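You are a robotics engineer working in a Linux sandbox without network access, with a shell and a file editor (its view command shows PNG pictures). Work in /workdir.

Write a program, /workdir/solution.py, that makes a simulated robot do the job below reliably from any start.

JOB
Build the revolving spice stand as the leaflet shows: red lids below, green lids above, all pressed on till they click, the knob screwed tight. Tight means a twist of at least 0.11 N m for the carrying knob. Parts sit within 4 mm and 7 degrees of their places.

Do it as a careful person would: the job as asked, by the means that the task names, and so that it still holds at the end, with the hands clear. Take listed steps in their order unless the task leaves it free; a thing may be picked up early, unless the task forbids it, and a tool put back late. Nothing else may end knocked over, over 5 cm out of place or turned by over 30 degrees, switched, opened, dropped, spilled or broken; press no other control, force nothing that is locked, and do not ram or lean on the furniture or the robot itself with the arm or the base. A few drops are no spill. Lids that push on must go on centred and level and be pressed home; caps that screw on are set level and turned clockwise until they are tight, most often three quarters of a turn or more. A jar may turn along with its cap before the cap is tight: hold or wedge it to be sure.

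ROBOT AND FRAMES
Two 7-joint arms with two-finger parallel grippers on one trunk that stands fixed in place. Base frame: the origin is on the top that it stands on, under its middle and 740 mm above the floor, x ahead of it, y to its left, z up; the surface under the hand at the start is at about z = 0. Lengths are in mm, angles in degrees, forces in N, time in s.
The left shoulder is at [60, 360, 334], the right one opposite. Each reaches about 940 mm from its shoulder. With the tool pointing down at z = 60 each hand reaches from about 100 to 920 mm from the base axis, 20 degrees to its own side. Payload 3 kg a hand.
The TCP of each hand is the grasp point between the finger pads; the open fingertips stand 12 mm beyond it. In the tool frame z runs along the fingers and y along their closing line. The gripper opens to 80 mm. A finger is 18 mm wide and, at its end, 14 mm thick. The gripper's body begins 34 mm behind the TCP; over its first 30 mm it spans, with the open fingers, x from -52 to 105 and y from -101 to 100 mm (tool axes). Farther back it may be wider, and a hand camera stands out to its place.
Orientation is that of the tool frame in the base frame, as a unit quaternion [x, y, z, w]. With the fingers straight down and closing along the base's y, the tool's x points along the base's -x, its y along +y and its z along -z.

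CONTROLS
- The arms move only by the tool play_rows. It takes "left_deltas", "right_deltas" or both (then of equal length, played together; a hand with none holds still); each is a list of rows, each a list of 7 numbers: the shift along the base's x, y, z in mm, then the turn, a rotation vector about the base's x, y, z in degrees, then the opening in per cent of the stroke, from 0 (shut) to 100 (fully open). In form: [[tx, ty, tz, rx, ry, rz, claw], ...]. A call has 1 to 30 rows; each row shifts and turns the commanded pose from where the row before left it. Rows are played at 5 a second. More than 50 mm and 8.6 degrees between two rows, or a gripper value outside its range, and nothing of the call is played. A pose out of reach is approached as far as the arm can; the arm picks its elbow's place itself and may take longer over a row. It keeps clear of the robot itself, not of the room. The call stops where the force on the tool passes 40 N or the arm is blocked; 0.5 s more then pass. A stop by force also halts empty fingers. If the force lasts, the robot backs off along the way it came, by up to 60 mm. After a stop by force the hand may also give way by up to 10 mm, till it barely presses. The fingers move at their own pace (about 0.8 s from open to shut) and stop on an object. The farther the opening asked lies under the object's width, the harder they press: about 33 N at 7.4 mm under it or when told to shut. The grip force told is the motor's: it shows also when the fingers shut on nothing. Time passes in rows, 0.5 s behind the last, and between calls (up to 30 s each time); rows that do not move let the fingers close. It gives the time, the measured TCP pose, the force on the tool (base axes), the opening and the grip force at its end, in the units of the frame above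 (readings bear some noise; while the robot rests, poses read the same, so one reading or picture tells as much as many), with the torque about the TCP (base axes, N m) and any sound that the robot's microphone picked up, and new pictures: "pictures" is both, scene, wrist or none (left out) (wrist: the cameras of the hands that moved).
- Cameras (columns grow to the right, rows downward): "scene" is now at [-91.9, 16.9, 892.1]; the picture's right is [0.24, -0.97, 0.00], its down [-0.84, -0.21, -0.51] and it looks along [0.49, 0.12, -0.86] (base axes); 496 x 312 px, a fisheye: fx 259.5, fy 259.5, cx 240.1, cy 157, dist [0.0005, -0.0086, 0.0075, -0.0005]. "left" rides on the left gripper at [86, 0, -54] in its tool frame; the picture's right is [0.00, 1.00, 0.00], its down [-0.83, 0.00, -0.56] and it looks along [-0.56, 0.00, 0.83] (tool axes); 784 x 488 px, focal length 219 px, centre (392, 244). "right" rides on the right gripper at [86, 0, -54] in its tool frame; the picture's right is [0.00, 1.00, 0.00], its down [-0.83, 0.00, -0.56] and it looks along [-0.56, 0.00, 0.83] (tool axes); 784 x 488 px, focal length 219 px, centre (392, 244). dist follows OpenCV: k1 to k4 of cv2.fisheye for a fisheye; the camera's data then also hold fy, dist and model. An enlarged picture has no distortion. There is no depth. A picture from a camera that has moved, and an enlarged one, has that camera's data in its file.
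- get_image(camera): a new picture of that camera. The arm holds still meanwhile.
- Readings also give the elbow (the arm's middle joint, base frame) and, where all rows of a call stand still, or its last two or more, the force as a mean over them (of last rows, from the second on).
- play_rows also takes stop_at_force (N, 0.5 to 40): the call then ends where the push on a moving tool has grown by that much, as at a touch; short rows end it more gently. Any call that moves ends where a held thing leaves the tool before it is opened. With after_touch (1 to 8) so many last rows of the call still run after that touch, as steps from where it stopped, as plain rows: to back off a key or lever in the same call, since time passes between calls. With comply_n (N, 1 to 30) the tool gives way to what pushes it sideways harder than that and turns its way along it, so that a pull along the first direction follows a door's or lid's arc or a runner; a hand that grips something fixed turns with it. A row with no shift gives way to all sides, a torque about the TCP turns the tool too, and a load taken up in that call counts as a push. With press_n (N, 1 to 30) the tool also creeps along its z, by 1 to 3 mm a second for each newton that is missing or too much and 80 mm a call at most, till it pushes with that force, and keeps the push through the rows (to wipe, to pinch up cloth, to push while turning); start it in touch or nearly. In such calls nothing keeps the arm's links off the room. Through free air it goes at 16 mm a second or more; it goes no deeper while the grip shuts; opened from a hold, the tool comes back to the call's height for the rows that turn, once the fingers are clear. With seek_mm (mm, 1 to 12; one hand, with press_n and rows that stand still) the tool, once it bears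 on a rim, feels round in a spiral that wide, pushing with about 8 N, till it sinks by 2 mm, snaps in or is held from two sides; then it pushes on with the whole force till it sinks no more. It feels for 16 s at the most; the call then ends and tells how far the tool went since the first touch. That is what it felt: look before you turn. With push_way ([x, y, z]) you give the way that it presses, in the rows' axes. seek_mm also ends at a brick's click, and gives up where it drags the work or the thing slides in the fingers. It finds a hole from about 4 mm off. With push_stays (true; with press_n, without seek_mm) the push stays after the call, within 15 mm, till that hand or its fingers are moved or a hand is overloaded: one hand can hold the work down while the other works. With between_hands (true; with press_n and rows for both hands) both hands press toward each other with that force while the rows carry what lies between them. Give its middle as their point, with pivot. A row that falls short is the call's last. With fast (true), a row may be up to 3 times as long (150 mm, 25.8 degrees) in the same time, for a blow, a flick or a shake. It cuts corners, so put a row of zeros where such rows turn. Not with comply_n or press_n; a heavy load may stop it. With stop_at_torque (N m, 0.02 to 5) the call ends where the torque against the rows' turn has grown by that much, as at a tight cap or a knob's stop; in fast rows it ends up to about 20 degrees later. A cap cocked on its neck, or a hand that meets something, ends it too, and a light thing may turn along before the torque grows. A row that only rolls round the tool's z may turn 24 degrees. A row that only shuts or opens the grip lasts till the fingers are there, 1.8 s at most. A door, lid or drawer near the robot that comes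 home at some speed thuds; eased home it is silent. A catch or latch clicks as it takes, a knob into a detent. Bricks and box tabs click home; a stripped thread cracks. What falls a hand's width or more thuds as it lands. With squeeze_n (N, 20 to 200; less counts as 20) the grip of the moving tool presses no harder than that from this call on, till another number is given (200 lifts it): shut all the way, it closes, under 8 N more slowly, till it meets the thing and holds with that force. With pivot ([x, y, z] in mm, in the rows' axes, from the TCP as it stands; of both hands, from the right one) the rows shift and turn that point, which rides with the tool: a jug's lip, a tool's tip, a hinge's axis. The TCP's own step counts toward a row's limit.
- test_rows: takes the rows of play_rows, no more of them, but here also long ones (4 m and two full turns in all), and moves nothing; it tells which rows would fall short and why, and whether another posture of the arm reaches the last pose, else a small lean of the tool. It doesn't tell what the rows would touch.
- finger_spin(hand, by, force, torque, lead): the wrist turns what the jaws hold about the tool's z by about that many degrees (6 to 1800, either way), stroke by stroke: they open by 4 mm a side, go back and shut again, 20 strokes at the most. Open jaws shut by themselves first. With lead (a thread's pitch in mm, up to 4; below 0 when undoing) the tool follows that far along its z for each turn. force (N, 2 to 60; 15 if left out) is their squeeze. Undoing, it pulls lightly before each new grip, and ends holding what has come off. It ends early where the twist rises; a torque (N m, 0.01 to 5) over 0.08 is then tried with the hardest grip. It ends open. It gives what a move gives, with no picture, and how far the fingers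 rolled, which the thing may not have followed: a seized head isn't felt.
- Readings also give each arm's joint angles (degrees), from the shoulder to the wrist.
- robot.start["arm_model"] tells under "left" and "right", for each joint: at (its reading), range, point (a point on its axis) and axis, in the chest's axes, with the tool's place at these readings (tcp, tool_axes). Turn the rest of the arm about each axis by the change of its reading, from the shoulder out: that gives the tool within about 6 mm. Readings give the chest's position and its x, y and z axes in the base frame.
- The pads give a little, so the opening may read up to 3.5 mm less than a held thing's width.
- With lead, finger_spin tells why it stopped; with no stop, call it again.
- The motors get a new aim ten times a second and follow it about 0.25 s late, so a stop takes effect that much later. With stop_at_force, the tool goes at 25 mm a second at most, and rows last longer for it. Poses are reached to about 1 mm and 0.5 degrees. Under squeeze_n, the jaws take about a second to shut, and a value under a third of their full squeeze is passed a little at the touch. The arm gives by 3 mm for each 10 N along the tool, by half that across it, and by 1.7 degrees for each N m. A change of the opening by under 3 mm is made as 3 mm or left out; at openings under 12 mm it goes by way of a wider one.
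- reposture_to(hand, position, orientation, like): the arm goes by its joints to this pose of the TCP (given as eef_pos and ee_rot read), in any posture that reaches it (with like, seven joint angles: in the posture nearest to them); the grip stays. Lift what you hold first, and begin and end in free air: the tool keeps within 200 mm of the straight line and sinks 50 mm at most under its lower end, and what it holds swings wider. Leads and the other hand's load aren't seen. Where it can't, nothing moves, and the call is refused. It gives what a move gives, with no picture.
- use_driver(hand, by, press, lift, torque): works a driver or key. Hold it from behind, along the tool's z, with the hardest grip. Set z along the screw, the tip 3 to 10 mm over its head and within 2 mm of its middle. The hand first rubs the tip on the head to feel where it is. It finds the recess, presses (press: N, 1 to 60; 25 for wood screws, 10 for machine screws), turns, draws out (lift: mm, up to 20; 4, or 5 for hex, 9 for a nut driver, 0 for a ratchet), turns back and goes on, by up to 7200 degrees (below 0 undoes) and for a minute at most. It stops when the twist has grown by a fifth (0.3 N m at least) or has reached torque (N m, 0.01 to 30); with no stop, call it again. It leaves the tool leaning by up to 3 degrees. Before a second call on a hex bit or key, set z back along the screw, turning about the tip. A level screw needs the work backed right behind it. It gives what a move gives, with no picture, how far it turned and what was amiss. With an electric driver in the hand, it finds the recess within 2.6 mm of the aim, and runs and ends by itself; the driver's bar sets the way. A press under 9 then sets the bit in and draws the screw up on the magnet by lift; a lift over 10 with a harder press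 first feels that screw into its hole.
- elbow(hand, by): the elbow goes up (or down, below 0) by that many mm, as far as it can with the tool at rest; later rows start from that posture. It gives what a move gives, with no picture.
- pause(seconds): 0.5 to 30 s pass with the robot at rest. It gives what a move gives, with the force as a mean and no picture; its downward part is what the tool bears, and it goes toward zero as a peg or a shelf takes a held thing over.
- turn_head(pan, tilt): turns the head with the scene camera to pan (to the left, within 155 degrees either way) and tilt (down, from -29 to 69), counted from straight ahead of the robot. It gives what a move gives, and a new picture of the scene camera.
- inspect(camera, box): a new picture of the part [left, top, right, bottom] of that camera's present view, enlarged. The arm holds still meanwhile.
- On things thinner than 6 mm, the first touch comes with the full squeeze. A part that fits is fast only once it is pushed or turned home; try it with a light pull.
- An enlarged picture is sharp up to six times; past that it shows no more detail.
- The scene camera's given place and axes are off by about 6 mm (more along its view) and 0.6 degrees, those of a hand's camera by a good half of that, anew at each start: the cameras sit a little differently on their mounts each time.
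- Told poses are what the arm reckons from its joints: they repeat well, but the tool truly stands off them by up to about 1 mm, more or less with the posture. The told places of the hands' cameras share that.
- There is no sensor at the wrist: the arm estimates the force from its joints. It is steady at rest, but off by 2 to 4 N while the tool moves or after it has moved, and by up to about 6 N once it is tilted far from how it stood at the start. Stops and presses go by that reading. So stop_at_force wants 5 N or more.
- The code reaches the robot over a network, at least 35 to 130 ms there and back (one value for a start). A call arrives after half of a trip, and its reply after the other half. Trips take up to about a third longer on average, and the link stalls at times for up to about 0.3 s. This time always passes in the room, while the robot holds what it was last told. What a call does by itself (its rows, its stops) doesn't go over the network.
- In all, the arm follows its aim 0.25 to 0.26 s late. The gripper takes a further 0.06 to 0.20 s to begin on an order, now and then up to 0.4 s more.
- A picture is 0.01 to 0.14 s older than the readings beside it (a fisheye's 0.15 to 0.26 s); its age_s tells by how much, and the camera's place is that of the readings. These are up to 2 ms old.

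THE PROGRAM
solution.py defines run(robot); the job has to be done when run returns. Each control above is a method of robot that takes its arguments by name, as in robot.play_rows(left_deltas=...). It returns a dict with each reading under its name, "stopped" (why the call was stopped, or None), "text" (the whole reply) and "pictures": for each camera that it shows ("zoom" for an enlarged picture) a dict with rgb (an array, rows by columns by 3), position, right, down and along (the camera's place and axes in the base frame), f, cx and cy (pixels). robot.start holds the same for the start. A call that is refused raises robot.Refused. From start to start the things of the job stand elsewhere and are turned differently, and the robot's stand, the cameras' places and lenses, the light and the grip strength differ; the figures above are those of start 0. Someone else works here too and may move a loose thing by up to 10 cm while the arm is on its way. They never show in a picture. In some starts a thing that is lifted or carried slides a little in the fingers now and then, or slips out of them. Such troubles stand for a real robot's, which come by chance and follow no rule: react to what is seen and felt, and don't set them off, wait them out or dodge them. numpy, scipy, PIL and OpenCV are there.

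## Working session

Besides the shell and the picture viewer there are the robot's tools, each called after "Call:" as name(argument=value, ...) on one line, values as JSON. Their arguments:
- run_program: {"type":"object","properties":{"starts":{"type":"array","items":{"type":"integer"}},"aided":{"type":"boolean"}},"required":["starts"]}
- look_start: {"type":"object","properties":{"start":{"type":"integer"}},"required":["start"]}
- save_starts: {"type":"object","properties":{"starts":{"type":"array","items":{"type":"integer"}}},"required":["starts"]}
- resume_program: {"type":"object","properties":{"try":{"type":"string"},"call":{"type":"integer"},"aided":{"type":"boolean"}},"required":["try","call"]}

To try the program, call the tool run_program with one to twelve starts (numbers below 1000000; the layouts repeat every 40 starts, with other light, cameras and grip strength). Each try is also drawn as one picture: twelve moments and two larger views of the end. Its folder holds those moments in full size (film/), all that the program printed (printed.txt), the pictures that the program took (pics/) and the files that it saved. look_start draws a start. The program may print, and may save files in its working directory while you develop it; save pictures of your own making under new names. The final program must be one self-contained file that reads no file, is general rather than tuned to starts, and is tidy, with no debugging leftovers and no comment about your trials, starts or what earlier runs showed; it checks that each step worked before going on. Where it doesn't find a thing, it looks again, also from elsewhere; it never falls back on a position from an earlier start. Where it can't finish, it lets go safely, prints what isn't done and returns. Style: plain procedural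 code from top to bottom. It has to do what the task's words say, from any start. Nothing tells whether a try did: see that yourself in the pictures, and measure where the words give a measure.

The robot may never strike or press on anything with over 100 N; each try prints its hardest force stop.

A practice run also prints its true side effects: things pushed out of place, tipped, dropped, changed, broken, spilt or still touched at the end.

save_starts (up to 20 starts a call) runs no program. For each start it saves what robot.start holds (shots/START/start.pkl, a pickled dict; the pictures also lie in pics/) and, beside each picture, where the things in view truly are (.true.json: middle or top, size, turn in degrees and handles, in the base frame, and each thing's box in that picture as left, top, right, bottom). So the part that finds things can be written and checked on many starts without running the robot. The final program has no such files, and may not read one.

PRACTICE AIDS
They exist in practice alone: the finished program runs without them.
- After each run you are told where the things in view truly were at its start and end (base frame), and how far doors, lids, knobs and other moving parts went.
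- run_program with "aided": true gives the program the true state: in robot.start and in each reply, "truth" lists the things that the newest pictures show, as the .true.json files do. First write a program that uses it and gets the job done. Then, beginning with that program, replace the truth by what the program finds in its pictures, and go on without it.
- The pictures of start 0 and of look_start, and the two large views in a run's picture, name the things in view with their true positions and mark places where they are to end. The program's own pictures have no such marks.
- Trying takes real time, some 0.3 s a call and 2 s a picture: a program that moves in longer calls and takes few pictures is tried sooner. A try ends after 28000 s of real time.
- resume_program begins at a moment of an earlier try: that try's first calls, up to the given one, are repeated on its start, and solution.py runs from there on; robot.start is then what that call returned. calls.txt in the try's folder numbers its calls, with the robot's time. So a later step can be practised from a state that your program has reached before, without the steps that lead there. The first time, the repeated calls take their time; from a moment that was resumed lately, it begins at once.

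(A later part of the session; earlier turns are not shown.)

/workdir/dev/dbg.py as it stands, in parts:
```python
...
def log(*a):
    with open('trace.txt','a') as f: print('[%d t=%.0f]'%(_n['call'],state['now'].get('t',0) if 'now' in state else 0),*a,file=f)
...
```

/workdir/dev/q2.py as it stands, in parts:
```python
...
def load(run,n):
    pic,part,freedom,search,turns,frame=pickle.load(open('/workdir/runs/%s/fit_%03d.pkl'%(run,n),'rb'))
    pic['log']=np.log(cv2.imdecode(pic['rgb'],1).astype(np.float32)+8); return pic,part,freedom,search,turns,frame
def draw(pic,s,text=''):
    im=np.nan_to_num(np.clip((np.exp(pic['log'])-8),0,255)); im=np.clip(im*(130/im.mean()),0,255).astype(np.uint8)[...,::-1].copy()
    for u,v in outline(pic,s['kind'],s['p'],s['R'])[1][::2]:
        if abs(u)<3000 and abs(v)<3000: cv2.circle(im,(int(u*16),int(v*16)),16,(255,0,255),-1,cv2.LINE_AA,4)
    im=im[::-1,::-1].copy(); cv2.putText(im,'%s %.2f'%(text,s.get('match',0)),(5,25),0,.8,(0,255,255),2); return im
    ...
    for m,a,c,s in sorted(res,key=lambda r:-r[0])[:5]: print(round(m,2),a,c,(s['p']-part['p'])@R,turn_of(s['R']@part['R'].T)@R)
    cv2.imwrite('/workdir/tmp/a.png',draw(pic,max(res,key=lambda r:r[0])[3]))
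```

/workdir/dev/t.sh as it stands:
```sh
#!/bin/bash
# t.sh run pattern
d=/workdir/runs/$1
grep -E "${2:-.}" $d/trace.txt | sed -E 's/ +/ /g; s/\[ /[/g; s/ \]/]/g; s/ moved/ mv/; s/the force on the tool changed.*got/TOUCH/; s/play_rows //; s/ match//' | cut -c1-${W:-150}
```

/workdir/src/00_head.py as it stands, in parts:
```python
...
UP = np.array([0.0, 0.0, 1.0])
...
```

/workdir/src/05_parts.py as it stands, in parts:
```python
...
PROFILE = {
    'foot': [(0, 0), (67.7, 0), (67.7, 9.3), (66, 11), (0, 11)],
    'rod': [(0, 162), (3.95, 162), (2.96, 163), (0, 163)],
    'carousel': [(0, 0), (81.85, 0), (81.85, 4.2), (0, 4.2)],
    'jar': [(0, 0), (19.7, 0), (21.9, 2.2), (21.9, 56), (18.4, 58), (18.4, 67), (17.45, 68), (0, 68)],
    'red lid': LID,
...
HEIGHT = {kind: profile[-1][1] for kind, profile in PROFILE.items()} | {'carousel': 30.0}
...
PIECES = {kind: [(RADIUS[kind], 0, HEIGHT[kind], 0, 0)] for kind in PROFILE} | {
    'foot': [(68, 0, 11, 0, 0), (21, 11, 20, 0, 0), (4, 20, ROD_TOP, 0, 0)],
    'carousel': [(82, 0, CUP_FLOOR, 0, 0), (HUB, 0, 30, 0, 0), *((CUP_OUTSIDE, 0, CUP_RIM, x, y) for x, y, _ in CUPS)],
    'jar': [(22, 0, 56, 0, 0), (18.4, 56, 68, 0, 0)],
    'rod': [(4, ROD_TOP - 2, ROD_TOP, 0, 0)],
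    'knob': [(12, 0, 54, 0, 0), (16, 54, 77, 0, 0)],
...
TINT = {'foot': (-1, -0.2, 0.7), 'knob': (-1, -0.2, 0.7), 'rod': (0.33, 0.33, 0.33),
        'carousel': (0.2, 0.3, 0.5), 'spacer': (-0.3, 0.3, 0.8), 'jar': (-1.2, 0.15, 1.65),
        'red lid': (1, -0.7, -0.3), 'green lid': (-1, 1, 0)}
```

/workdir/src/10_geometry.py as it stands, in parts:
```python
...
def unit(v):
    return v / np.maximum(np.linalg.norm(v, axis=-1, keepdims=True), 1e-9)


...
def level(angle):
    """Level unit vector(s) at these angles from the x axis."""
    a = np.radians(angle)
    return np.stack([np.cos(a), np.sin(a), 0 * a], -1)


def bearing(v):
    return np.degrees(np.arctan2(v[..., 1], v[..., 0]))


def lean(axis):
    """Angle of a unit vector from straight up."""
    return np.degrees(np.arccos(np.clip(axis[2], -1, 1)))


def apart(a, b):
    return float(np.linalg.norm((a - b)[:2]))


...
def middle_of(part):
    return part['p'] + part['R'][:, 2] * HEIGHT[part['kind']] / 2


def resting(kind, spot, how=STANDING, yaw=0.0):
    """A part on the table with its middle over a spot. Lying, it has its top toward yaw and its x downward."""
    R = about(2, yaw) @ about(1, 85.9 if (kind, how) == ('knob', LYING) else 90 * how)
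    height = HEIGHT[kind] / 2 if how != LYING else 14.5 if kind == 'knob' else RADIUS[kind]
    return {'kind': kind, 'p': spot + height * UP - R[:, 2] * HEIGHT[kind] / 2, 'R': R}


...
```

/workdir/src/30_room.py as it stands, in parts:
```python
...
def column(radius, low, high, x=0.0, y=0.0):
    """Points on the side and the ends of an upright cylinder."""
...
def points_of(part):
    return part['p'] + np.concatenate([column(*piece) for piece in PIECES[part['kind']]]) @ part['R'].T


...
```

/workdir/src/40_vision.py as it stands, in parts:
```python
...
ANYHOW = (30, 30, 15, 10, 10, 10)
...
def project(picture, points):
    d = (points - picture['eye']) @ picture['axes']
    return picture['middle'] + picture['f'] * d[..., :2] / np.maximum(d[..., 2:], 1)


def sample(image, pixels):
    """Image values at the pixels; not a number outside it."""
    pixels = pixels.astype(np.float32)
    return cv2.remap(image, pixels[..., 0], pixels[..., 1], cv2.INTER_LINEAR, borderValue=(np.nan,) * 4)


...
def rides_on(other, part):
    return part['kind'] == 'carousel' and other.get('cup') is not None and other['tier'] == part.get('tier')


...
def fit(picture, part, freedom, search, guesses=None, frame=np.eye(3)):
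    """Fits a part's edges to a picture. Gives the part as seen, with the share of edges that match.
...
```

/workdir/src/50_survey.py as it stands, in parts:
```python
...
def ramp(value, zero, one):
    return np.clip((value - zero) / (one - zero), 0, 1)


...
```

Call:
run_program(starts=[42,45,53,55,57,58], aided=true)

```text
start 42: the program ran to its end; ended at 1578 s after 1333 calls; force stops 0; side effects: none; picture: runs/039_start42/film.png
truly, at the start (base frame, mm): spice stand foot middle [359.0, 66.0, 81.0], turned -9.0 degrees; jar carousel middle [483.0, 268.0, 15.0], turned -89.0 degrees; spice jar middle [222.0, 469.0, 34.0], turned -95.0 degrees; spice jar middle [348.0, 210.0, 34.0], turned 175.0 degrees; spice jar middle [306.0, 346.0, 34.0], turned 166.0 degrees; spice jar middle [497.0, 461.0, 34.0], turned -19.0 degrees; jar carousel middle [659.0, -108.0, 15.0], turned -109.0 degrees; spice jar middle [493.0, -170.0, 34.0], turned -64.0 degrees; spice jar middle [333.0, -414.0, 34.0], turned 71.0 degrees; spice jar middle [516.0, -342.0, 34.0], turned 128.0 degrees; spice jar middle [450.0, -436.0, 34.0], turned 79.0 degrees; spacer tube middle [553.0, 401.0, 35.0], turned -120.0 degrees; jar lid middle [544.0, 42.0, 9.0], turned -7.0 degrees; jar lid middle [100.0, 37.0, 9.0], turned 68.0 degrees; jar lid middle [126.0, 199.0, 9.0], turned -4.0 degrees; jar lid middle [292.0, -188.0, 9.0], turned -68.0 degrees
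truly, at the end (base frame, mm): spice stand foot middle [359.0, 66.0, 81.0], turned -9.0 degrees; jar carousel middle [245.0, -213.0, 15.0], turned -135.0 degrees; spice jar middle [222.0, 469.0, 34.0], turned -95.0 degrees; spice jar middle [512.0, -68.0, 34.0], turned 9.0 degrees; spice jar middle [312.0, 93.0, 58.0], turned -134.0 degrees; spice jar middle [333.0, 21.0, 58.0], turned -79.0 degrees; jar carousel middle [359.0, 67.0, 35.0], turned -74.0 degrees; spice jar middle [385.0, 113.0, 58.0], turned -50.0 degrees; spice jar middle [406.0, 41.0, 58.0], turned -64.0 degrees; spice jar middle [222.0, -70.0, 34.0], turned -127.0 degrees; spice jar middle [450.0, -436.0, 34.0], turned 79.0 degrees; spacer tube middle [553.0, 401.0, 35.0], turned -120.0 degrees; jar lid middle [385.0, 113.0, 91.0], turned 24.0 degrees; jar lid middle [312.0, 93.0, 91.0], turned 53.0 degrees; jar lid middle [333.0, 21.0, 91.0], turned -49.0 degrees; jar lid middle [307.0, 143.0, 22.0], turned -79.0 degrees
Looking again: the right hand lost its load on purpose: jar.
Looking again: the left hand lost its load on purpose: red lid.
Looking again: no red lid is in reach.
Looking again: no red lid is in reach.
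Looking again: no red lid is in reach.
Looking again: no red lid is in reach.
Looking again: no red lid is in reach.
Looking again: no red lid is in reach.
Looking again: no red lid is in reach.
Looking again: no red lid is in reach.
Not done: red lid, spacer, carousel, jar, jar, jar, jar, green lid, green lid, green lid, green lid, knob.

start 45: the program ran to its end; ended at 2813 s after 2778 calls; force stops 1, the hardest at 40 N; side effects: none; picture: runs/039_start45/film.png
truly, at the start (base frame, mm): spice stand foot middle [334.0, -131.0, 81.0], turned -77.0 degrees; jar carousel middle [423.0, 55.0, 15.0], turned -93.0 degrees; spice jar middle [288.0, -7.0, 34.0], turned -112.0 degrees; spice jar middle [264.0, 167.0, 34.0], turned 118.0 degrees; spice jar middle [429.0, 291.0, 34.0], turned -64.0 degrees; spice jar middle [226.0, 394.0, 34.0], turned 118.0 degrees; jar carousel middle [613.0, -219.0, 15.0], turned -96.0 degrees; spice jar middle [652.0, -382.0, 34.0], turned -122.0 degrees; spice jar middle [262.0, -298.0, 34.0], turned 56.0 degrees; spice jar middle [361.0, -387.0, 34.0], turned 96.0 degrees; spice jar middle [213.0, -381.0, 34.0], turned 26.0 degrees; spacer tube middle [205.0, -166.0, 35.0], turned 65.0 degrees; jar lid middle [473.0, -175.0, 9.0], turned -157.0 degrees; jar lid middle [460.0, -495.0, 9.0], turned 124.0 degrees; jar lid middle [165.0, 243.0, 9.0], turned 172.0 degrees; jar lid middle [348.0, -462.0, 9.0], turned 134.0 degrees
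truly, at the end (base frame, mm): spice stand foot middle [334.0, -131.0, 81.0], turned -77.0 degrees; jar carousel middle [390.0, 122.0, 15.0], turned -46.0 degrees; spice jar middle [361.0, -178.0, 58.0], turned -99.0 degrees; spice jar middle [535.0, -308.0, 34.0], turned -135.0 degrees; spice jar middle [307.0, -85.0, 58.0], turned 147.0 degrees; spice jar middle [226.0, 394.0, 34.0], turned 118.0 degrees; jar carousel middle [334.0, -132.0, 35.0], turned 165.0 degrees; spice jar middle [380.0, -104.0, 58.0], turned -108.0 degrees; spice jar middle [251.0, 131.0, 22.0], turned -5.0 degrees; spice jar middle [288.0, -159.0, 58.0], turned 126.0 degrees; spice jar middle [534.0, -166.0, 34.0], turned 117.0 degrees; spacer tube middle [222.0, 194.0, 35.0], turned -115.0 degrees; jar lid middle [361.0, -178.0, 91.0], turned -82.0 degrees; jar lid middle [249.0, -83.0, 20.0], turned -121.0 degrees; jar lid middle [380.0, -104.0, 91.0], turned -113.0 degrees; jar lid middle [307.0, -85.0, 91.0], turned -67.0 degrees
Looking again: the right hand lost its load on purpose: jar.
Looking again: the right hand lost its load on purpose: red lid.
Looking again: the right hand lost its load on purpose: red lid.
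Planning anew: the right hand finds no way to the red lid.
Planning anew: the left hand finds no way to the red lid.
Planning anew: the left hand finds no way to the red lid.
Planning anew: the left hand finds no way to the red lid.
Looking again: the fingers met something at the red lid.
Looking again: the right hand stopped short: None.
Planning anew: the right hand finds no way to the red lid.
Looking again: the right hand lost its load.
Looking again: the left hand lost its load on purpose: red lid.
Looking again: the left hand lost its load.
Looking again: the left hand lost its load.
Looking again: no red lid is in reach.
Looking again: no red lid is in reach.
Not done: red lid, spacer, carousel, jar, jar, jar, jar, green lid, green lid, green lid, green lid, knob.

start 53: the program ran to its end; ended at 2173 s after 1614 calls; force stops 0; side effects: none; picture: runs/039_start53/film.png
truly, at the start (base frame, mm): spice stand foot middle [443.0, -240.0, 81.0], turned 85.0 degrees; jar carousel middle [457.0, -13.0, 15.0], turned -86.0 degrees; spice jar middle [410.0, 128.0, 34.0], turned -9.0 degrees; spice jar middle [530.0, 122.0, 34.0], turned 14.0 degrees; spice jar middle [339.0, 202.0, 34.0], turned -131.0 degrees; spice jar middle [389.0, 277.0, 34.0], turned -109.0 degrees; jar carousel middle [504.0, -414.0, 15.0], turned -89.0 degrees; spice jar middle [441.0, -563.0, 34.0], turned 77.0 degrees; spice jar middle [321.0, -568.0, 34.0], turned 119.0 degrees; spice jar middle [695.0, -447.0, 34.0], turned -18.0 degrees; spice jar middle [304.0, -465.0, 34.0], turned 105.0 degrees; spacer tube middle [146.0, -138.0, 35.0], turned 148.0 degrees; jar lid middle [304.0, -330.0, 9.0], turned 48.0 degrees; jar lid middle [571.0, -271.0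, 9.0], turned 70.0 degrees; jar lid middle [153.0, 136.0, 9.0], turned -108.0 degrees; jar lid middle [202.0, -347.0, 9.0], turned 115.0 degrees
truly, at the end (base frame, mm): spice stand foot middle [443.0, -240.0, 81.0], turned 85.0 degrees; jar carousel middle [443.0, -239.0, 35.0], turned -101.0 degrees; spice jar middle [348.0, 87.0, 22.0], turned -56.0 degrees; spice jar middle [478.0, -243.0, 57.0], turned -24.0 degrees; spice jar middle [339.0, 202.0, 34.0], turned -131.0 degrees; spice jar middle [389.0, 277.0, 34.0], turned -109.0 degrees; jar carousel middle [504.0, -414.0, 15.0], turned -89.0 degrees; spice jar middle [492.0, 77.0, 24.0], turned -133.0 degrees; spice jar middle [321.0, -568.0, 34.0], turned 119.0 degrees; spice jar middle [439.0, -22.0, 34.0], turned 45.0 degrees; spice jar middle [304.0, -465.0, 34.0], turned 105.0 degrees; spacer tube middle [146.0, -138.0, 35.0], turned 148.0 degrees; jar lid middle [304.0, -330.0, 9.0], turned 48.0 degrees; jar lid middle [571.0, -271.0, 9.0], turned 70.0 degrees; jar lid middle [153.0, 136.0, 9.0], turned -108.0 degrees; jar lid middle [202.0, -347.0, 9.0], turned 115.0 degrees
Looking again: the carousel has moved.
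Looking again: the left hand lost its load on purpose: jar.
Looking again: the left hand lost its load.
Looking again: the jar does not go into its cup.
Looking again: the jar does not go into its cup.
Looking again: the jar does not go into its cup.
Looking again: the jar does not go into its cup.
Looking again: the jar does not go into its cup.
Looking again: the jar does not go into its cup.
The hands are not clear: the left hand lost its load.
Not done: jar, jar, jar, jar, red lid, red lid, red lid, red lid, spacer, carousel, jar, jar, jar, jar, green lid, green lid, green lid, green lid, knob.

start 55: the program ran to its end; ended at 2900 s after 2186 calls; force stops 0; side effects: none; picture: runs/039_start55/film.png
truly, at the start (base frame, mm): spice stand foot middle [377.0, -126.0, 81.0], turned -75.0 degrees; jar carousel middle [486.0, 84.0, 15.0], turned -91.0 degrees; spice jar middle [294.0, 128.0, 34.0], turned 172.0 degrees; spice jar middle [371.0, 221.0, 34.0], turned 90.0 degrees; spice jar middle [369.0, 436.0, 34.0], turned 123.0 degrees; spice jar middle [523.0, 217.0, 34.0], turned 171.0 degrees; jar carousel middle [545.0, -360.0, 15.0], turned 97.0 degrees; spice jar middle [221.0, -260.0, 34.0], turned -14.0 degrees; spice jar middle [400.0, -432.0, 34.0], turned 159.0 degrees; spice jar middle [214.0, -342.0, 34.0], turned 11.0 degrees; spice jar middle [546.0, -532.0, 34.0], turned 92.0 degrees; spacer tube middle [202.0, -18.0, 35.0], turned 124.0 degrees; jar lid middle [127.0, 113.0, 9.0], turned 125.0 degrees; jar lid middle [547.0, -74.0, 9.0], turned 130.0 degrees; jar lid middle [236.0, 290.0, 9.0], turned 53.0 degrees; jar lid middle [191.0, -147.0, 9.0], turned -176.0 degrees
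truly, at the end (base frame, mm): spice stand foot middle [377.0, -126.0, 81.0], turned -75.0 degrees; jar carousel middle [377.0, -126.0, 35.0], turned -4.0 degrees; spice jar middle [341.0, -85.0, 58.0], turned -126.0 degrees; spice jar middle [336.0, -161.0, 58.0], turned 56.0 degrees; spice jar middle [340.0, -86.0, 158.0], turned 105.0 degrees; spice jar middle [337.0, -162.0, 158.0], turned -69.0 degrees; jar carousel middle [378.0, -126.0, 135.0], turned 178.0 degrees; spice jar middle [411.0, -167.0, 58.0], turned -157.0 degrees; spice jar middle [416.0, -89.0, 158.0], turned -159.0 degrees; spice jar middle [8.0, -79.0, 22.0], turned 105.0 degrees; spice jar middle [417.0, -90.0, 58.0], turned 134.0 degrees; jar lid middle [341.0, -85.0, 91.0], turned 154.0 degrees; jar lid middle [531.0, -601.0, 9.0], turned 145.0 degrees; jar lid middle [439.0, 337.0, 9.0], turned 116.0 degrees; jar lid middle [208.0, -541.0, 9.0], turned -129.0 degrees; jar lid middle [212.0, 140.0, 9.0], turned 125.0 degrees
Looking again: the carousel has moved.
Looking again: the left hand lost its load on purpose: jar.
Looking again: the left hand lost its load on purpose: red lid.
Planning anew: the left hand finds no way to the red lid.
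Looking again: the left hand lost its load on purpose: red lid.
Looking again: the left hand lost its load on purpose: spacer.
Looking again: the right hand lost its load.
Looking again: the left hand lost its load on purpose: jar.
Looking again: the right hand lost its load.
Looking again: the left hand lost its load.
Looking again: no jar is to be seen.
Looking again: no jar is in reach.
Looking again: no jar is in reach.
Looking again: no jar is to be seen.
Looking again: no jar is in reach.
Looking again: no jar is in reach.
Looking again: no jar is to be seen.
Looking again: no jar is to be seen.
Not done: jar, green lid, green lid, green lid, green lid, knob.

start 57: the program ran to its end; ended at 1490 s after 1203 calls; force stops 0; side effects: none; picture: runs/039_start57/film.png
truly, at the start (base frame, mm): spice stand foot middle [402.0, -14.0, 81.0], turned -96.0 degrees; jar carousel middle [485.0, 160.0, 15.0], turned -90.0 degrees; spice jar middle [266.0, 25.0, 34.0], turned 80.0 degrees; spice jar middle [396.0, 301.0, 34.0], turned 8.0 degrees; spice jar middle [496.0, 307.0, 34.0], turned 4.0 degrees; spice jar middle [229.0, 305.0, 34.0], turned 132.0 degrees; jar carousel middle [624.0, -204.0, 15.0], turned -171.0 degrees; spice jar middle [427.0, -419.0, 34.0], turned -58.0 degrees; spice jar middle [230.0, -265.0, 34.0], turned -19.0 degrees; spice jar middle [277.0, -458.0, 34.0], turned -24.0 degrees; spice jar middle [398.0, -513.0, 34.0], turned -62.0 degrees; spacer tube middle [473.0, -206.0, 35.0], turned -17.0 degrees; jar lid middle [173.0, -17.0, 9.0], turned -138.0 degrees; jar lid middle [530.0, -37.0, 9.0], turned -35.0 degrees; jar lid middle [328.0, 473.0, 9.0], turned -128.0 degrees; jar lid middle [578.0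, -404.0, 9.0], turned 40.0 degrees
truly, at the end (base frame, mm): spice stand foot middle [402.0, -15.0, 81.0], turned -96.0 degrees; jar carousel middle [485.0, 160.0, 15.0], turned -90.0 degrees; spice jar middle [453.0, 3.0, 58.0], turned 19.0 degrees; spice jar middle [386.0, 37.0, 58.0], turned 10.0 degrees; spice jar middle [351.0, -30.0, 58.0], turned -85.0 degrees; spice jar middle [229.0, 305.0, 34.0], turned 132.0 degrees; jar carousel middle [402.0, -14.0, 35.0], turned -117.0 degrees; spice jar middle [607.0, -143.0, 34.0], turned -162.0 degrees; spice jar middle [230.0, -265.0, 34.0], turned -19.0 degrees; spice jar middle [277.0, -458.0, 34.0], turned -24.0 degrees; spice jar middle [422.0, -52.0, 55.0], turned -60.0 degrees; spacer tube middle [473.0, -206.0, 35.0], turned -17.0 degrees; jar lid middle [173.0, -17.0, 9.0], turned -138.0 degrees; jar lid middle [530.0, -37.0, 9.0], turned -35.0 degrees; jar lid middle [328.0, 473.0, 9.0], turned -128.0 degrees; jar lid middle [578.0, -404.0, 9.0], turned 40.0 degrees
Looking again: the right hand lost its load on purpose: jar.
Looking again: the jar does not go into its cup.
Looking again: the place of the jar is out of reach.
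Looking again: the place of the jar is out of reach.
Looking again: the place of the jar is out of reach.
Looking again: the place of the jar is out of reach.
Looking again: the place of the jar is out of reach.
Looking again: the place of the jar is out of reach.
Not done: jar, red lid, red lid, red lid, red lid, spacer, carousel, jar, jar, jar, jar, green lid, green lid, green lid, green lid, knob.

start 58: the program ran to its end; ended at 2219 s after 1668 calls; force stops 0; side effects: none; picture: runs/039_start58/film.png
truly, at the start (base frame, mm): spice stand foot middle [375.0, -123.0, 81.0], turned -83.0 degrees; jar carousel middle [488.0, 70.0, 15.0], turned -95.0 degrees; spice jar middle [354.0, 85.0, 34.0], turned -172.0 degrees; spice jar middle [166.0, 212.0, 34.0], turned 84.0 degrees; spice jar middle [491.0, 327.0, 34.0], turned 158.0 degrees; spice jar middle [349.0, 338.0, 34.0], turned -82.0 degrees; jar carousel middle [592.0, -306.0, 15.0], turned -3.0 degrees; spice jar middle [353.0, -417.0, 34.0], turned 143.0 degrees; spice jar middle [321.0, -613.0, 34.0], turned -171.0 degrees; spice jar middle [535.0, -522.0, 34.0], turned 132.0 degrees; spice jar middle [434.0, -466.0, 34.0], turned -170.0 degrees; spacer tube middle [462.0, -230.0, 35.0], turned -89.0 degrees; jar lid middle [233.0, -91.0, 9.0], turned -23.0 degrees; jar lid middle [523.0, -77.0, 9.0], turned -81.0 degrees; jar lid middle [433.0, 251.0, 9.0], turned -122.0 degrees; jar lid middle [424.0, -559.0, 9.0], turned -76.0 degrees
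truly, at the end (base frame, mm): spice stand foot middle [375.0, -123.0, 81.0], turned -83.0 degrees; jar carousel middle [375.0, -123.0, 35.0], turned 164.0 degrees; spice jar middle [401.0, -170.0, 58.0], turned -172.0 degrees; spice jar middle [166.0, 212.0, 34.0], turned 84.0 degrees; spice jar middle [420.0, -310.0, 22.0], turned -49.0 degrees; spice jar middle [360.0, -82.0, 55.0], turned -79.0 degrees; jar carousel middle [592.0, -306.0, 15.0], turned -3.0 degrees; spice jar middle [353.0, -417.0, 34.0], turned 143.0 degrees; spice jar middle [391.0, 75.0, 34.0], turned -68.0 degrees; spice jar middle [421.0, -96.0, 58.0], turned 160.0 degrees; spice jar middle [380.0, -503.0, 34.0], turned -172.0 degrees; spacer tube middle [462.0, -230.0, 35.0], turned -89.0 degrees; jar lid middle [233.0, -91.0, 9.0], turned -23.0 degrees; jar lid middle [523.0, -77.0, 9.0], turned -81.0 degrees; jar lid middle [433.0, 251.0, 9.0], turned -122.0 degrees; jar lid middle [424.0, -559.0, 9.0], turned -76.0 degrees
Looking again: the left hand lost its load on purpose: jar.
Looking again: the right hand lost its load on purpose: jar.
Looking again: the jar has moved.
Looking again: the jar does not go into its cup.
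Looking again: the jar does not go into its cup.
Looking again: the jar does not go into its cup.
Looking again: the jar does not go into its cup.
Looking again: the jar does not go into its cup.
Looking again: the jar does not go into its cup.
Not done: jar, jar, red lid, red lid, red lid, red lid, spacer, carousel, jar, jar, jar, jar, green lid, green lid, green lid, green lid, knob.
```

```bash
cd /workdir; for s in 42 45 53 55 57 58; do echo == $s; W=150 dev/t.sh 039_start$s 'SEARCH|purpose' | sed -E 's/ t=[0-9]+//; s/FAILED the .* purpose:/DROP/; s/array//; s/np.float[0-9]*//g' | awk '{k=$0; sub(/^[^ ]* /,"",k); gsub(/[-0-9.]+/,"",k); if(c[k]++<3) print}' | head -11; done
```

```text
== 42
[205] DROP jar
[470] DROP red lid
[1062] SEARCH red lid on carousel [359. 66. 20.] -> [(([308., 144., 22.]), 47, (0.94))]
[1330] SEARCH red lid on carousel [359. 66. 20.] -> [(([308., 144., 21.]), 47, (0.96))]
== 45
[235] DROP jar
[401] DROP red lid
[545] DROP red lid
[1531] DROP red lid
[2640] SEARCH red lid on carousel [334. -131. 20.] -> [(([248., -83., 22.]), 141, (0.97))]
== 53
[317] DROP jar
[466] SEARCH jar on carousel [443. -239. 20.] -> []
[472] SEARCH jar on carousel [505. -415. 0.] -> []
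[627] SEARCH jar on carousel [443. -239. 20.] -> []
[817] SEARCH jar on carousel [442. -239. 20.] -> [(([484., -250., 37.]), 87, (0.49))]
== 55
[329] DROP jar
[552] DROP red lid
[704] DROP red lid
[927] DROP spacer
[1262] DROP jar
[1464] SEARCH jar on carousel [377. -127. 120.] -> []
[1600] SEARCH jar on carousel [377. -127. 120.] -> []
[1871] SEARCH jar on carousel [377. -127. 120.] -> []
== 57
[263] DROP jar
[400] SEARCH jar on carousel [402. -15. 20.] -> []
[407] SEARCH jar on carousel [484. 162. 0.] -> []
== 58
[202] DROP jar
[380] DROP jar
[537] SEARCH jar on carousel [375. -123. 20.] -> []
[543] SEARCH jar on carousel [593. -305. 0.] -> []
[693] SEARCH jar on carousel [375. -123. 20.] -> []
[884] SEARCH jar on carousel [593. -305. 0.] -> [(([548., -343., 15.]), 148, (0.54))]
```

```bash
cd /workdir; cat > dev/q3.py <<'P'
from q2 import *
ims=[]
for d in sorted(glob.glob('/workdir/runs/%s'%sys.argv[1])):
    last=None
    for f in sorted(glob.glob(d+'/stray_*.pkl')):
        pics,base,kind,built,truth=pickle.load(open(f,'rb'))
        if not pics or base['p'][2]<10 and base['kind']!='foot': continue
        key=(kind,len(built))
        if key==last: continue
        last=key
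        im=cv2.imdecode(pics[0]['rgb'],1)[::-1,::-1,::-1]; h,w=im.shape[:2]; im=cv2.resize(im,(int(w*330/h),330)); c=im.shape[1]//2; im=np.ascontiguousarray(im[:,max(0,c-160):c+160]); im=cv2.resize(im,(320,330))
        cv2.putText(im,'%s %s %s'%(d[-2:],f[-8:-4],kind),(5,20),0,.6,(0,255,255),2); ims.append(im)
ims+=[0*ims[0]]*(-len(ims)%5)
cv2.imwrite('/workdir/tmp/a.png',np.vstack([np.hstack(ims[i:i+5]) for i in range(0,len(ims),5)]))
P
cd dev; python3 q3.py '039_*'
```

```text
(no output)
```

View /workdir/tmp/a.png

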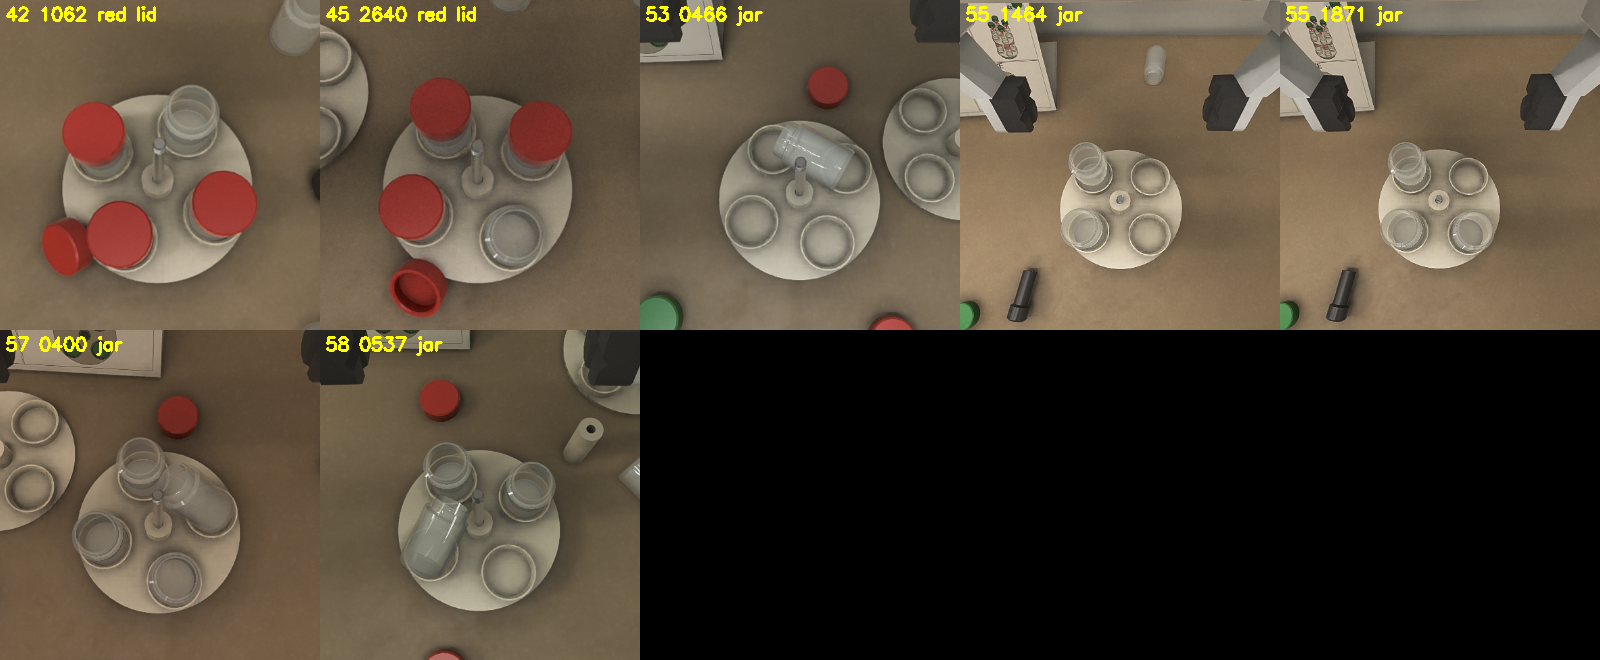

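```bash
cd /workdir/dev; cat > q4.py <<'P'
from q2 import *
import q2
def loadp(f):
    pics,base,kind,built,truth=pickle.load(open('/workdir/runs/'+f,'rb'))
    for p in pics: p['log']=np.log(cv2.imdecode(p['rgb'],1).astype(np.float32)+8)
    return pics,base,kind,built
S=[('039_start53/stray_0466.pkl',(478,-243,57)),('039_start57/stray_0400.pkl',(422,-52,55)),('039_start58/stray_0537.pkl',(360,-82,55)),('039_start55/stray_1871.pkl',None),('039_start58/stray_0543.pkl',None),('039_start57/stray_0407.pkl',None)]
if __name__=='__main__':
  for tint in eval(sys.argv[1]):
    TINT['jar']=tint; out=[]; ims=[]
    for f,true in S:
        pics,base,kind,built=loadp(f); picture={**pics[0],'screens':[]}
        part={'kind':kind,'p':base['p']+40*UP,'R':np.eye(3)}
        for other in built:
            if rides_on(other, base) and other['kind'] == kind:
                cv2.fillConvexPoly(picture['log'], cv2.convexHull(project(picture, points_of(other)).astype(np.int32)), (np.nan,) * 3)
        fits = [fit(picture, part, ANYHOW, 90, [resting(kind, base['p'] + height * UP, tilt / 90, yaw)
                for yaw in np.arange(0, 360, 15 / (np.sin(np.radians(tilt)) + 0.01))]) for height in (4, 18) for tilt in range(0, 181, 15)]
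        fits.sort(key=lambda s:-s['match']); b=fits[0]
        out.append('%.2f %s t%d'%(b['match'],(middle_of(b)-true).round() if true else '-',lean(b['R'][:,2])))
        ims.append(cv2.resize(draw(picture,b),(520,420)))
    print(tint,' | '.join(out),picture['log'].shape)
    cv2.imwrite('/workdir/tmp/a.png',np.hstack(ims[:3]))
P
python3 q4.py "[(-1.2,0.15,1.65),(-1.8,0,1.6)]" & python3 q4.py "[(-2,-0.2,1.7),(-1.6,0,1.6)]"; wait
```

```text
(-1.2, 0.15, 1.65) 0.58 [ 3. -9. -6.] t92 | 0.42 [-1. -9.  0.] t161 | 0.26 [  4.  14. -10.] t131 | 0.65 - t161 | 0.33 - t74 | 0.29 - t68 (488, 784, 3)
(-1.8, 0, 1.6) 0.68 [  4.  -8. -15.] t97 | 0.48 [-10.  -8.  19.] t161 | 0.61 [-16.   1.  27.] t176 | 0.37 - t133 | 0.24 - t150 | 0.47 - t178 (488, 784, 3)
(-2, -0.2, 1.7) 0.47 [ 5. 23.  2.] t148 | 0.50 [-10.  -8.  16.] t165 | 0.52 [-0. -1. -3.] t69 | 0.44 - t118 | 0.40 - t177 | 0.57 - t179 (488, 784, 3)
(-1.6, 0, 1.6) 0.69 [  5.  -8. -18.] t99 | 0.41 [-5. -8.  5.] t165 | 0.38 [-15.   4.   5.] t178 | 0.49 - t145 | 0.35 - t162 | 0.28 - t145 (488, 784, 3)
```

```bash
cd /workdir/dev; cat > /tmp/t.py <<'P'
import sys; sys.path.insert(0,'/workdir/dev')
from q4 import *
rows=[]
for f,true in S[:4]:
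    pics,base,kind,built=loadp(f); p=pics[0]; u,v=project(p,base['p']+30*UP).astype(int); r=int(p['f']*125/np.linalg.norm(p['eye']-base['p']))
    L=cv2.GaussianBlur(p['log'],(0,0),1.5)[max(v-r,0):v+r,max(u-r,0):u+r][::-1,::-1]
    b=L[...,2]-L[...,0]; b=b-np.median(b); print(r,p['f'])
    rows.append(np.vstack([cv2.resize(np.clip((np.exp(L)-8)*1.2,0,255).astype(np.uint8)[...,::-1],(380,380)),cv2.resize(cv2.applyColorMap(np.clip(b*700+60,0,255).astype(np.uint8),cv2.COLORMAP_TURBO),(380,380))]))
cv2.imwrite('/workdir/tmp/a.png',np.hstack(rows))
P
python3 /tmp/t.py
```

```text
178 557.3
181 575.3
179 566.1
134 317.5
```

View /workdir/tmp/a.png

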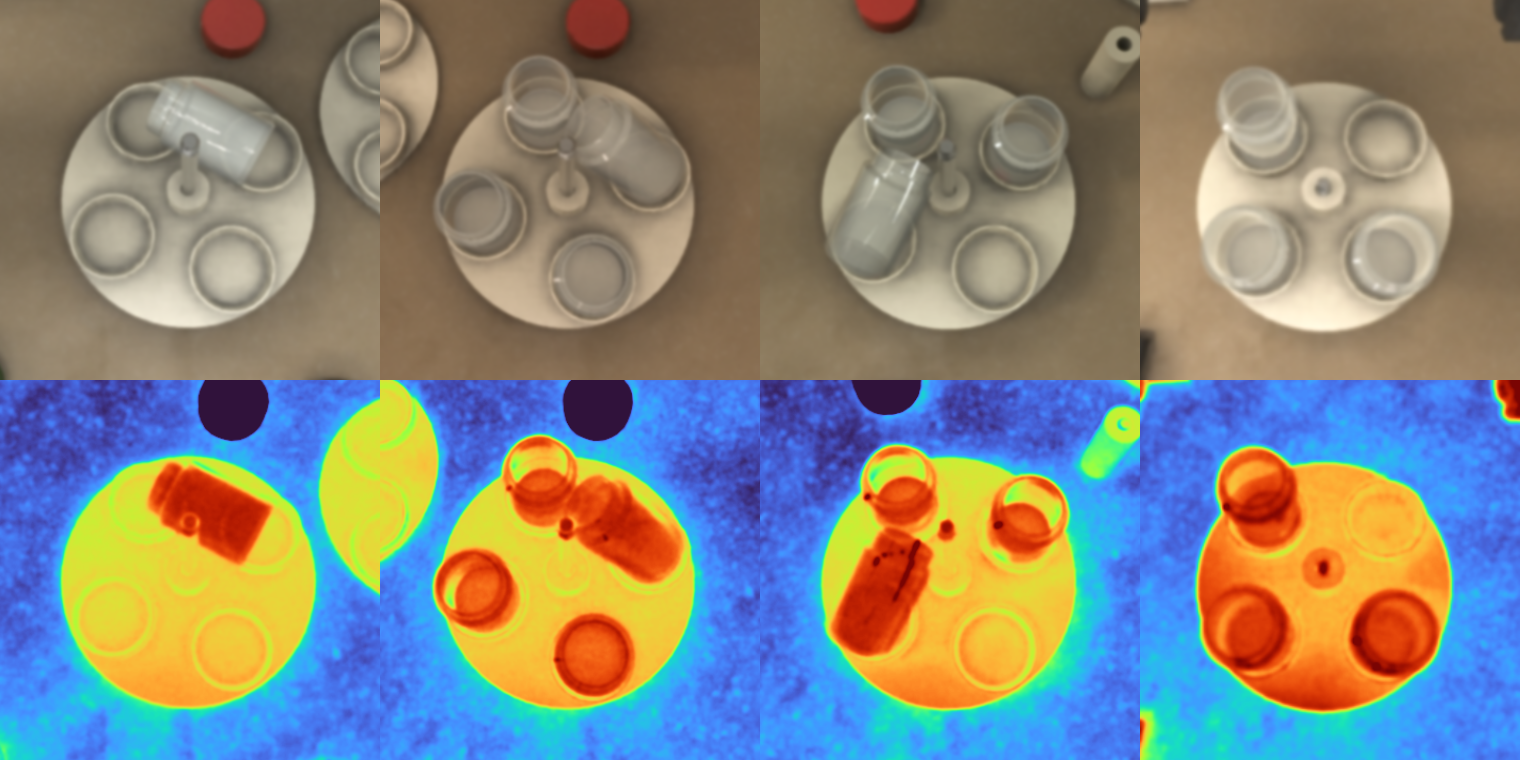

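```bash
cd /workdir/dev; cat > q5.py <<'P'
from q2 import *
def loads(run,n):
    pics,built=pickle.load(open('/workdir/runs/%s/survey_%d.pkl'%(run,n),'rb'))
    for p in pics: p['log']=np.log(cv2.imdecode(p['rgb'],1).astype(np.float32)+8); p['shades']=shades(p)
    return pics
def sign(kind, shades):
    red, light, blue = np.moveaxis(shades, -1, 0)
    return {'red lid': ramp(red, 0.25, 0.5), 'green lid': ramp(-red, 0.15, 0.35), 'jar': ramp(blue, 0.02, 0.09),
            'knob': ramp(blue, 0.1, 0.22) * ramp(-light, 0.05, 0.3), 'spacer': ramp(light, 0.2, 0.7)}[kind]
def covered(picture, part):
    mask = np.zeros(picture['log'].shape[:2], np.uint8)
    for piece in PIECES[part['kind']]:
        pixels = project(picture, part['p'] + column(*piece) @ part['R'].T)
        cv2.fillConvexPoly(mask, cv2.convexHull(np.rint(np.clip(pixels,-3000,3000)).astype(np.int32)), 1)
    return mask > 0
def unexplained(picture, kind, known):
    shades, taken = picture['shades'].copy(), False
    for other in sorted(known, key=lambda other: other['p'][2]):
        mask = covered(picture, other) & ~np.isnan(shades[..., 0])
        if other['kind'] in ('foot', 'carousel') and mask.any():
            shades[mask] = picture['shades'][mask] - np.percentile(picture['shades'][mask], PC, 0)
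            taken = taken & ~mask
        else:
            taken = taken | mask
    return cv2.GaussianBlur(np.nan_to_num(np.where(taken, np.nan, sign(kind, shades)), nan=NEUT).astype(np.float32), (0, 0), BL)
def frames(axes):
    y = unit(np.cross(UP, axes) + 1e-6)
    return np.stack([np.cross(y, axes), y, axes], -1)
def likeliest(views, kind, around, spread):
    points = np.concatenate([column(r - SH, low + SH, high - SH) for r, low, high, _, _ in PIECES[kind]])[::3] - HEIGHT[kind] / 2 * UP
    chance = np.random.default_rng(0)
    middles, axes = around + chance.uniform(-1, 1, (6000, 3)) * spread, unit(chance.normal(size=(6000, 3)))
    for step in (12, 9, 7, 5, 4, 3, 2, 1.5, 1, 0.7,0):
        cloud = middles[:, None] + points @ frames(axes).transpose(0, 2, 1)
        score = np.mean([np.nan_to_num(sample(image, project(picture, cloud)), nan=NEUT).mean(1) for picture, image in views], 0)
        best = np.argsort(-score)[:80].repeat(20)
        middles = middles[best] + step * chance.normal(size=(1600, 3))
        axes = unit(axes[best] + step / 30 * chance.normal(size=(1600, 3)))
    return {'kind': kind, 'p': middles[0] - axes[0] * HEIGHT[kind] / 2, 'R': frames(axes[0]), 'match': score.max()}
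PC,NEUT,BL,SH=40,0.4,1.0,1.0
T=[('039_start53','jar',(478,-243,57)),('039_start57','jar',(422,-52,55)),('039_start58','jar',(360,-82,55)),('038_start18','jar',(427,-152,155)),('039_start42','red lid',(307,143,22)),('039_start45','red lid',(249,-83,20)),('039_start55','jar',None)]
if __name__=='__main__':
  exec(sys.argv[1] if len(sys.argv)>1 else '')
  ims=[]
  for run,kind,true in T:
    ns=sorted(int(f.split('_')[-1][:-4]) for f in glob.glob('/workdir/runs/%s/survey_*.pkl'%run))
    k=pickle.load(open(max(glob.glob('/workdir/runs/%s/failed_*.pkl'%run),key=lambda f:int(f.split('_')[-1][:-4])),'rb'))[0]
    out=[]
    for n in ns[-2:]:
        pics=loads(run,n); t=time.time(); base=[b for b in k['built'] if b['kind'] in('foot','carousel')][-1]
        built=[b for b in k['built'] if not(true and b['kind']==kind and np.linalg.norm(middle_of(b)-true)<25)]
        known=built+[l for l in k['loose'] if not true or apart(middle_of(l),np.array(true))>30]
        pics=sorted(pics,key=lambda p:np.isnan(sample(p['shades'],project(p,base['p'][None,None]))[0,0,0])*1e3+apart(p['eye'],base['p']))[:5]
        views=[(p,unexplained(p,kind,known)) for p in pics]
        s=likeliest(views,kind,base['p']+50*UP,[120,120,55])
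        out.append('%.2f %s t%d y%d'%(s['match'],(middle_of(s)-true).round() if true else middle_of(s).round(),lean(s['R'][:,2]),bearing(s['R'][:,2])))
    print(run,kind,' | '.join(out),'%.1fs'%(time.time()-t))
    row=[]
    for p,image in views[:3]:
        im=cv2.cvtColor((image*255).astype(np.uint8),cv2.COLOR_GRAY2BGR); m=covered(p,s); im[m&~ndimage.binary_erosion(m)]=(255,0,255)
        u,v=project(p,base['p']+30*UP).astype(int); im=np.pad(im,((200,200),(200,200),(0,0)))[v+120:v+280,u+120:u+280]; row.append(cv2.resize(im[::-1,::-1],(240,240)))
    ims.append(np.vstack(row))
  cv2.imwrite('/workdir/tmp/a.png',np.hstack(ims))
P
python3 q5.py
```

```text
039_start53 jar 0.76 [  1.  -8. -18.] t21 y86 | 0.74 [  1.  -3. -14.] t21 y80 0.3s
039_start57 jar 0.58 [ -2.   3. -12.] t7 y19 | 0.63 [-1. -0. -6.] t0 y156 0.3s
039_start58 jar 0.61 [-5. -3. 17.] t162 y71 | 0.58 [-5. -7. 20.] t153 y52 0.3s
038_start18 jar 0.62 [  7.  -3. -10.] t24 y55 | 0.67 [  4.  -7. -15.] t26 y128 0.3s
039_start42 red lid 0.68 [ 1.  0. -3.] t55 y132 | 0.52 [  1.   5. -21.] t91 y-77 0.2s
039_start45 red lid 0.61 [ -1.  -4. -11.] t88 y-55 | 0.80 [-0. -3.  0.] t68 y142 0.2s
039_start55 jar 0.40 [ 409. -273.  191.] t29 y-37 | 0.42 [ 386. -222.  284.] t41 y67 0.3s
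```

View /workdir/tmp/a.png

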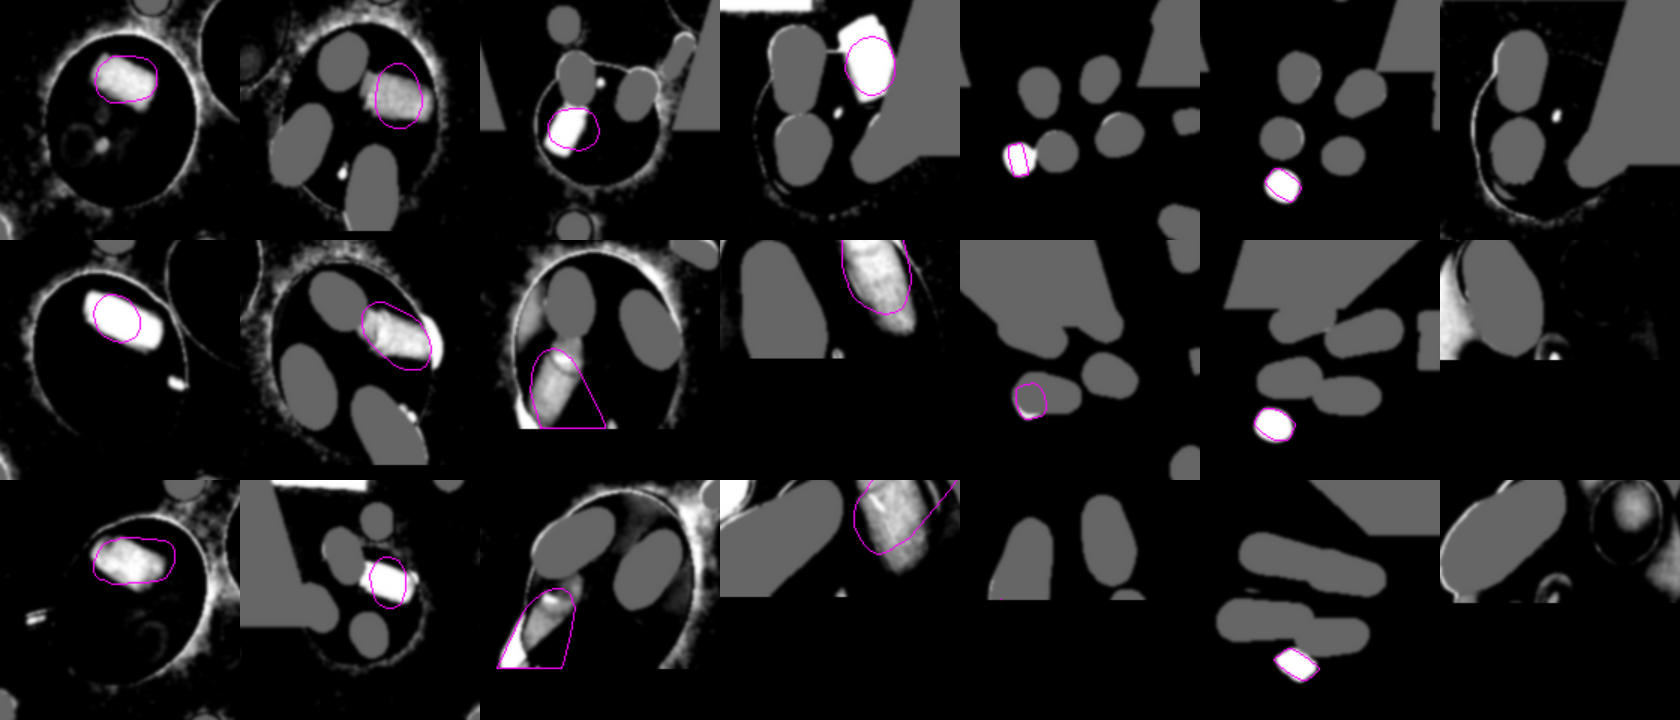

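```bash
cd /workdir/dev; python3 - <<'P'
s=open('q5.py').read()
a=s.index('def likeliest'); b=s.index('PC,NEUT')
s=s[:a]+'''def skin(kind):
    """Points spread over a part's surface, about its middle, with normals as long as their share of it."""
    found, ring = [], level(np.arange(0, 360, 20.0))
    for (r0, z0), (r1, z1) in zip(PROFILE[kind], PROFILE[kind][1:]):
        n = int(np.hypot(r1 - r0, z1 - z0) / 6) + 1
        for r, z in np.linspace((r0, z0), (r1, z1), 2 * n + 1)[1::2]:
            found.append([r * ring + (z - HEIGHT[kind] / 2) * UP, ((z1 - z0) * ring - (r1 - r0) * UP) * r / n])
    points, normals = np.concatenate(found, 1)
    return points, normals / np.linalg.norm(normals, axis=1).sum()
def likeliest(views, kind, around, spread):
    points, normals = skin(kind)
    chance = np.random.default_rng(0)
    middles, axes = around + chance.uniform(-1, 1, (6000, 3)) * spread, unit(chance.normal(size=(6000, 3)))
    for step in (12, 9, 7, 5, 4, 3, 2, 1.5, 1, 0.7,0):
        R = frames(axes).transpose(0, 2, 1)
        score = 0
        for picture, image in views:
            shown = abs((R @ unit(picture['eye'] - middles)[..., None])[..., 0] @ normals.T)
            score += 2*(shown * np.nan_to_num(sample(image, project(picture, middles[:, None] + points @ R)))).sum(1) / len(views)
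        best = np.argsort(-score)[:80].repeat(20)
        middles = middles[best] + step * chance.normal(size=(1600, 3))
        axes = unit(axes[best] + step / 30 * chance.normal(size=(1600, 3)))
    return {'kind': kind, 'p': middles[0] - axes[0] * HEIGHT[kind] / 2, 'R': frames(axes[0]), 'match': score.max()}
'''+s[b:]
s=s.replace("np.nan_to_num(np.where(taken, np.nan, sign(kind, shades)), nan=NEUT)","np.nan_to_num(np.where(taken, 0, 2*sign(kind, shades)-1))").replace("(image*255)","((image+1)*127)").replace("40,0.4,1.0,1.0","40,0.4,0.6,1.0")
open('q5.py','w').write(s)
P
python3 q5.py
```

```text
039_start53 jar 0.52 [-0. -6. -6.] t79 y67 | 0.47 [ 0. -4. -5.] t68 y67 1.9s
039_start57 jar 0.17 [-0. -1. -3.] t84 y82 | 0.27 [ 0. -1. -2.] t70 y75 2.0s
039_start58 jar 0.22 [-2.  1.  3.] t79 y-24 | 0.14 [-2.  1.  2.] t77 y-26 2.0s
038_start18 jar 0.33 [ 2. -2.  1.] t64 y25 | 0.33 [ 3. -2. -1.] t64 y31 2.0s
039_start42 red lid 0.45 [ 1.  1. -3.] t133 y-46 | 0.24 [  2.   3. -24.] t163 y53 1.1s
039_start45 red lid 0.43 [-1. -3. -5.] t170 y61 | 0.78 [-0. -2. -0.] t137 y-30 1.1s
039_start55 jar 0.00 [ 430. -280.  240.] t26 y-32 | 0.00 [ 402. -246.  278.] t26 y87 1.9s
```

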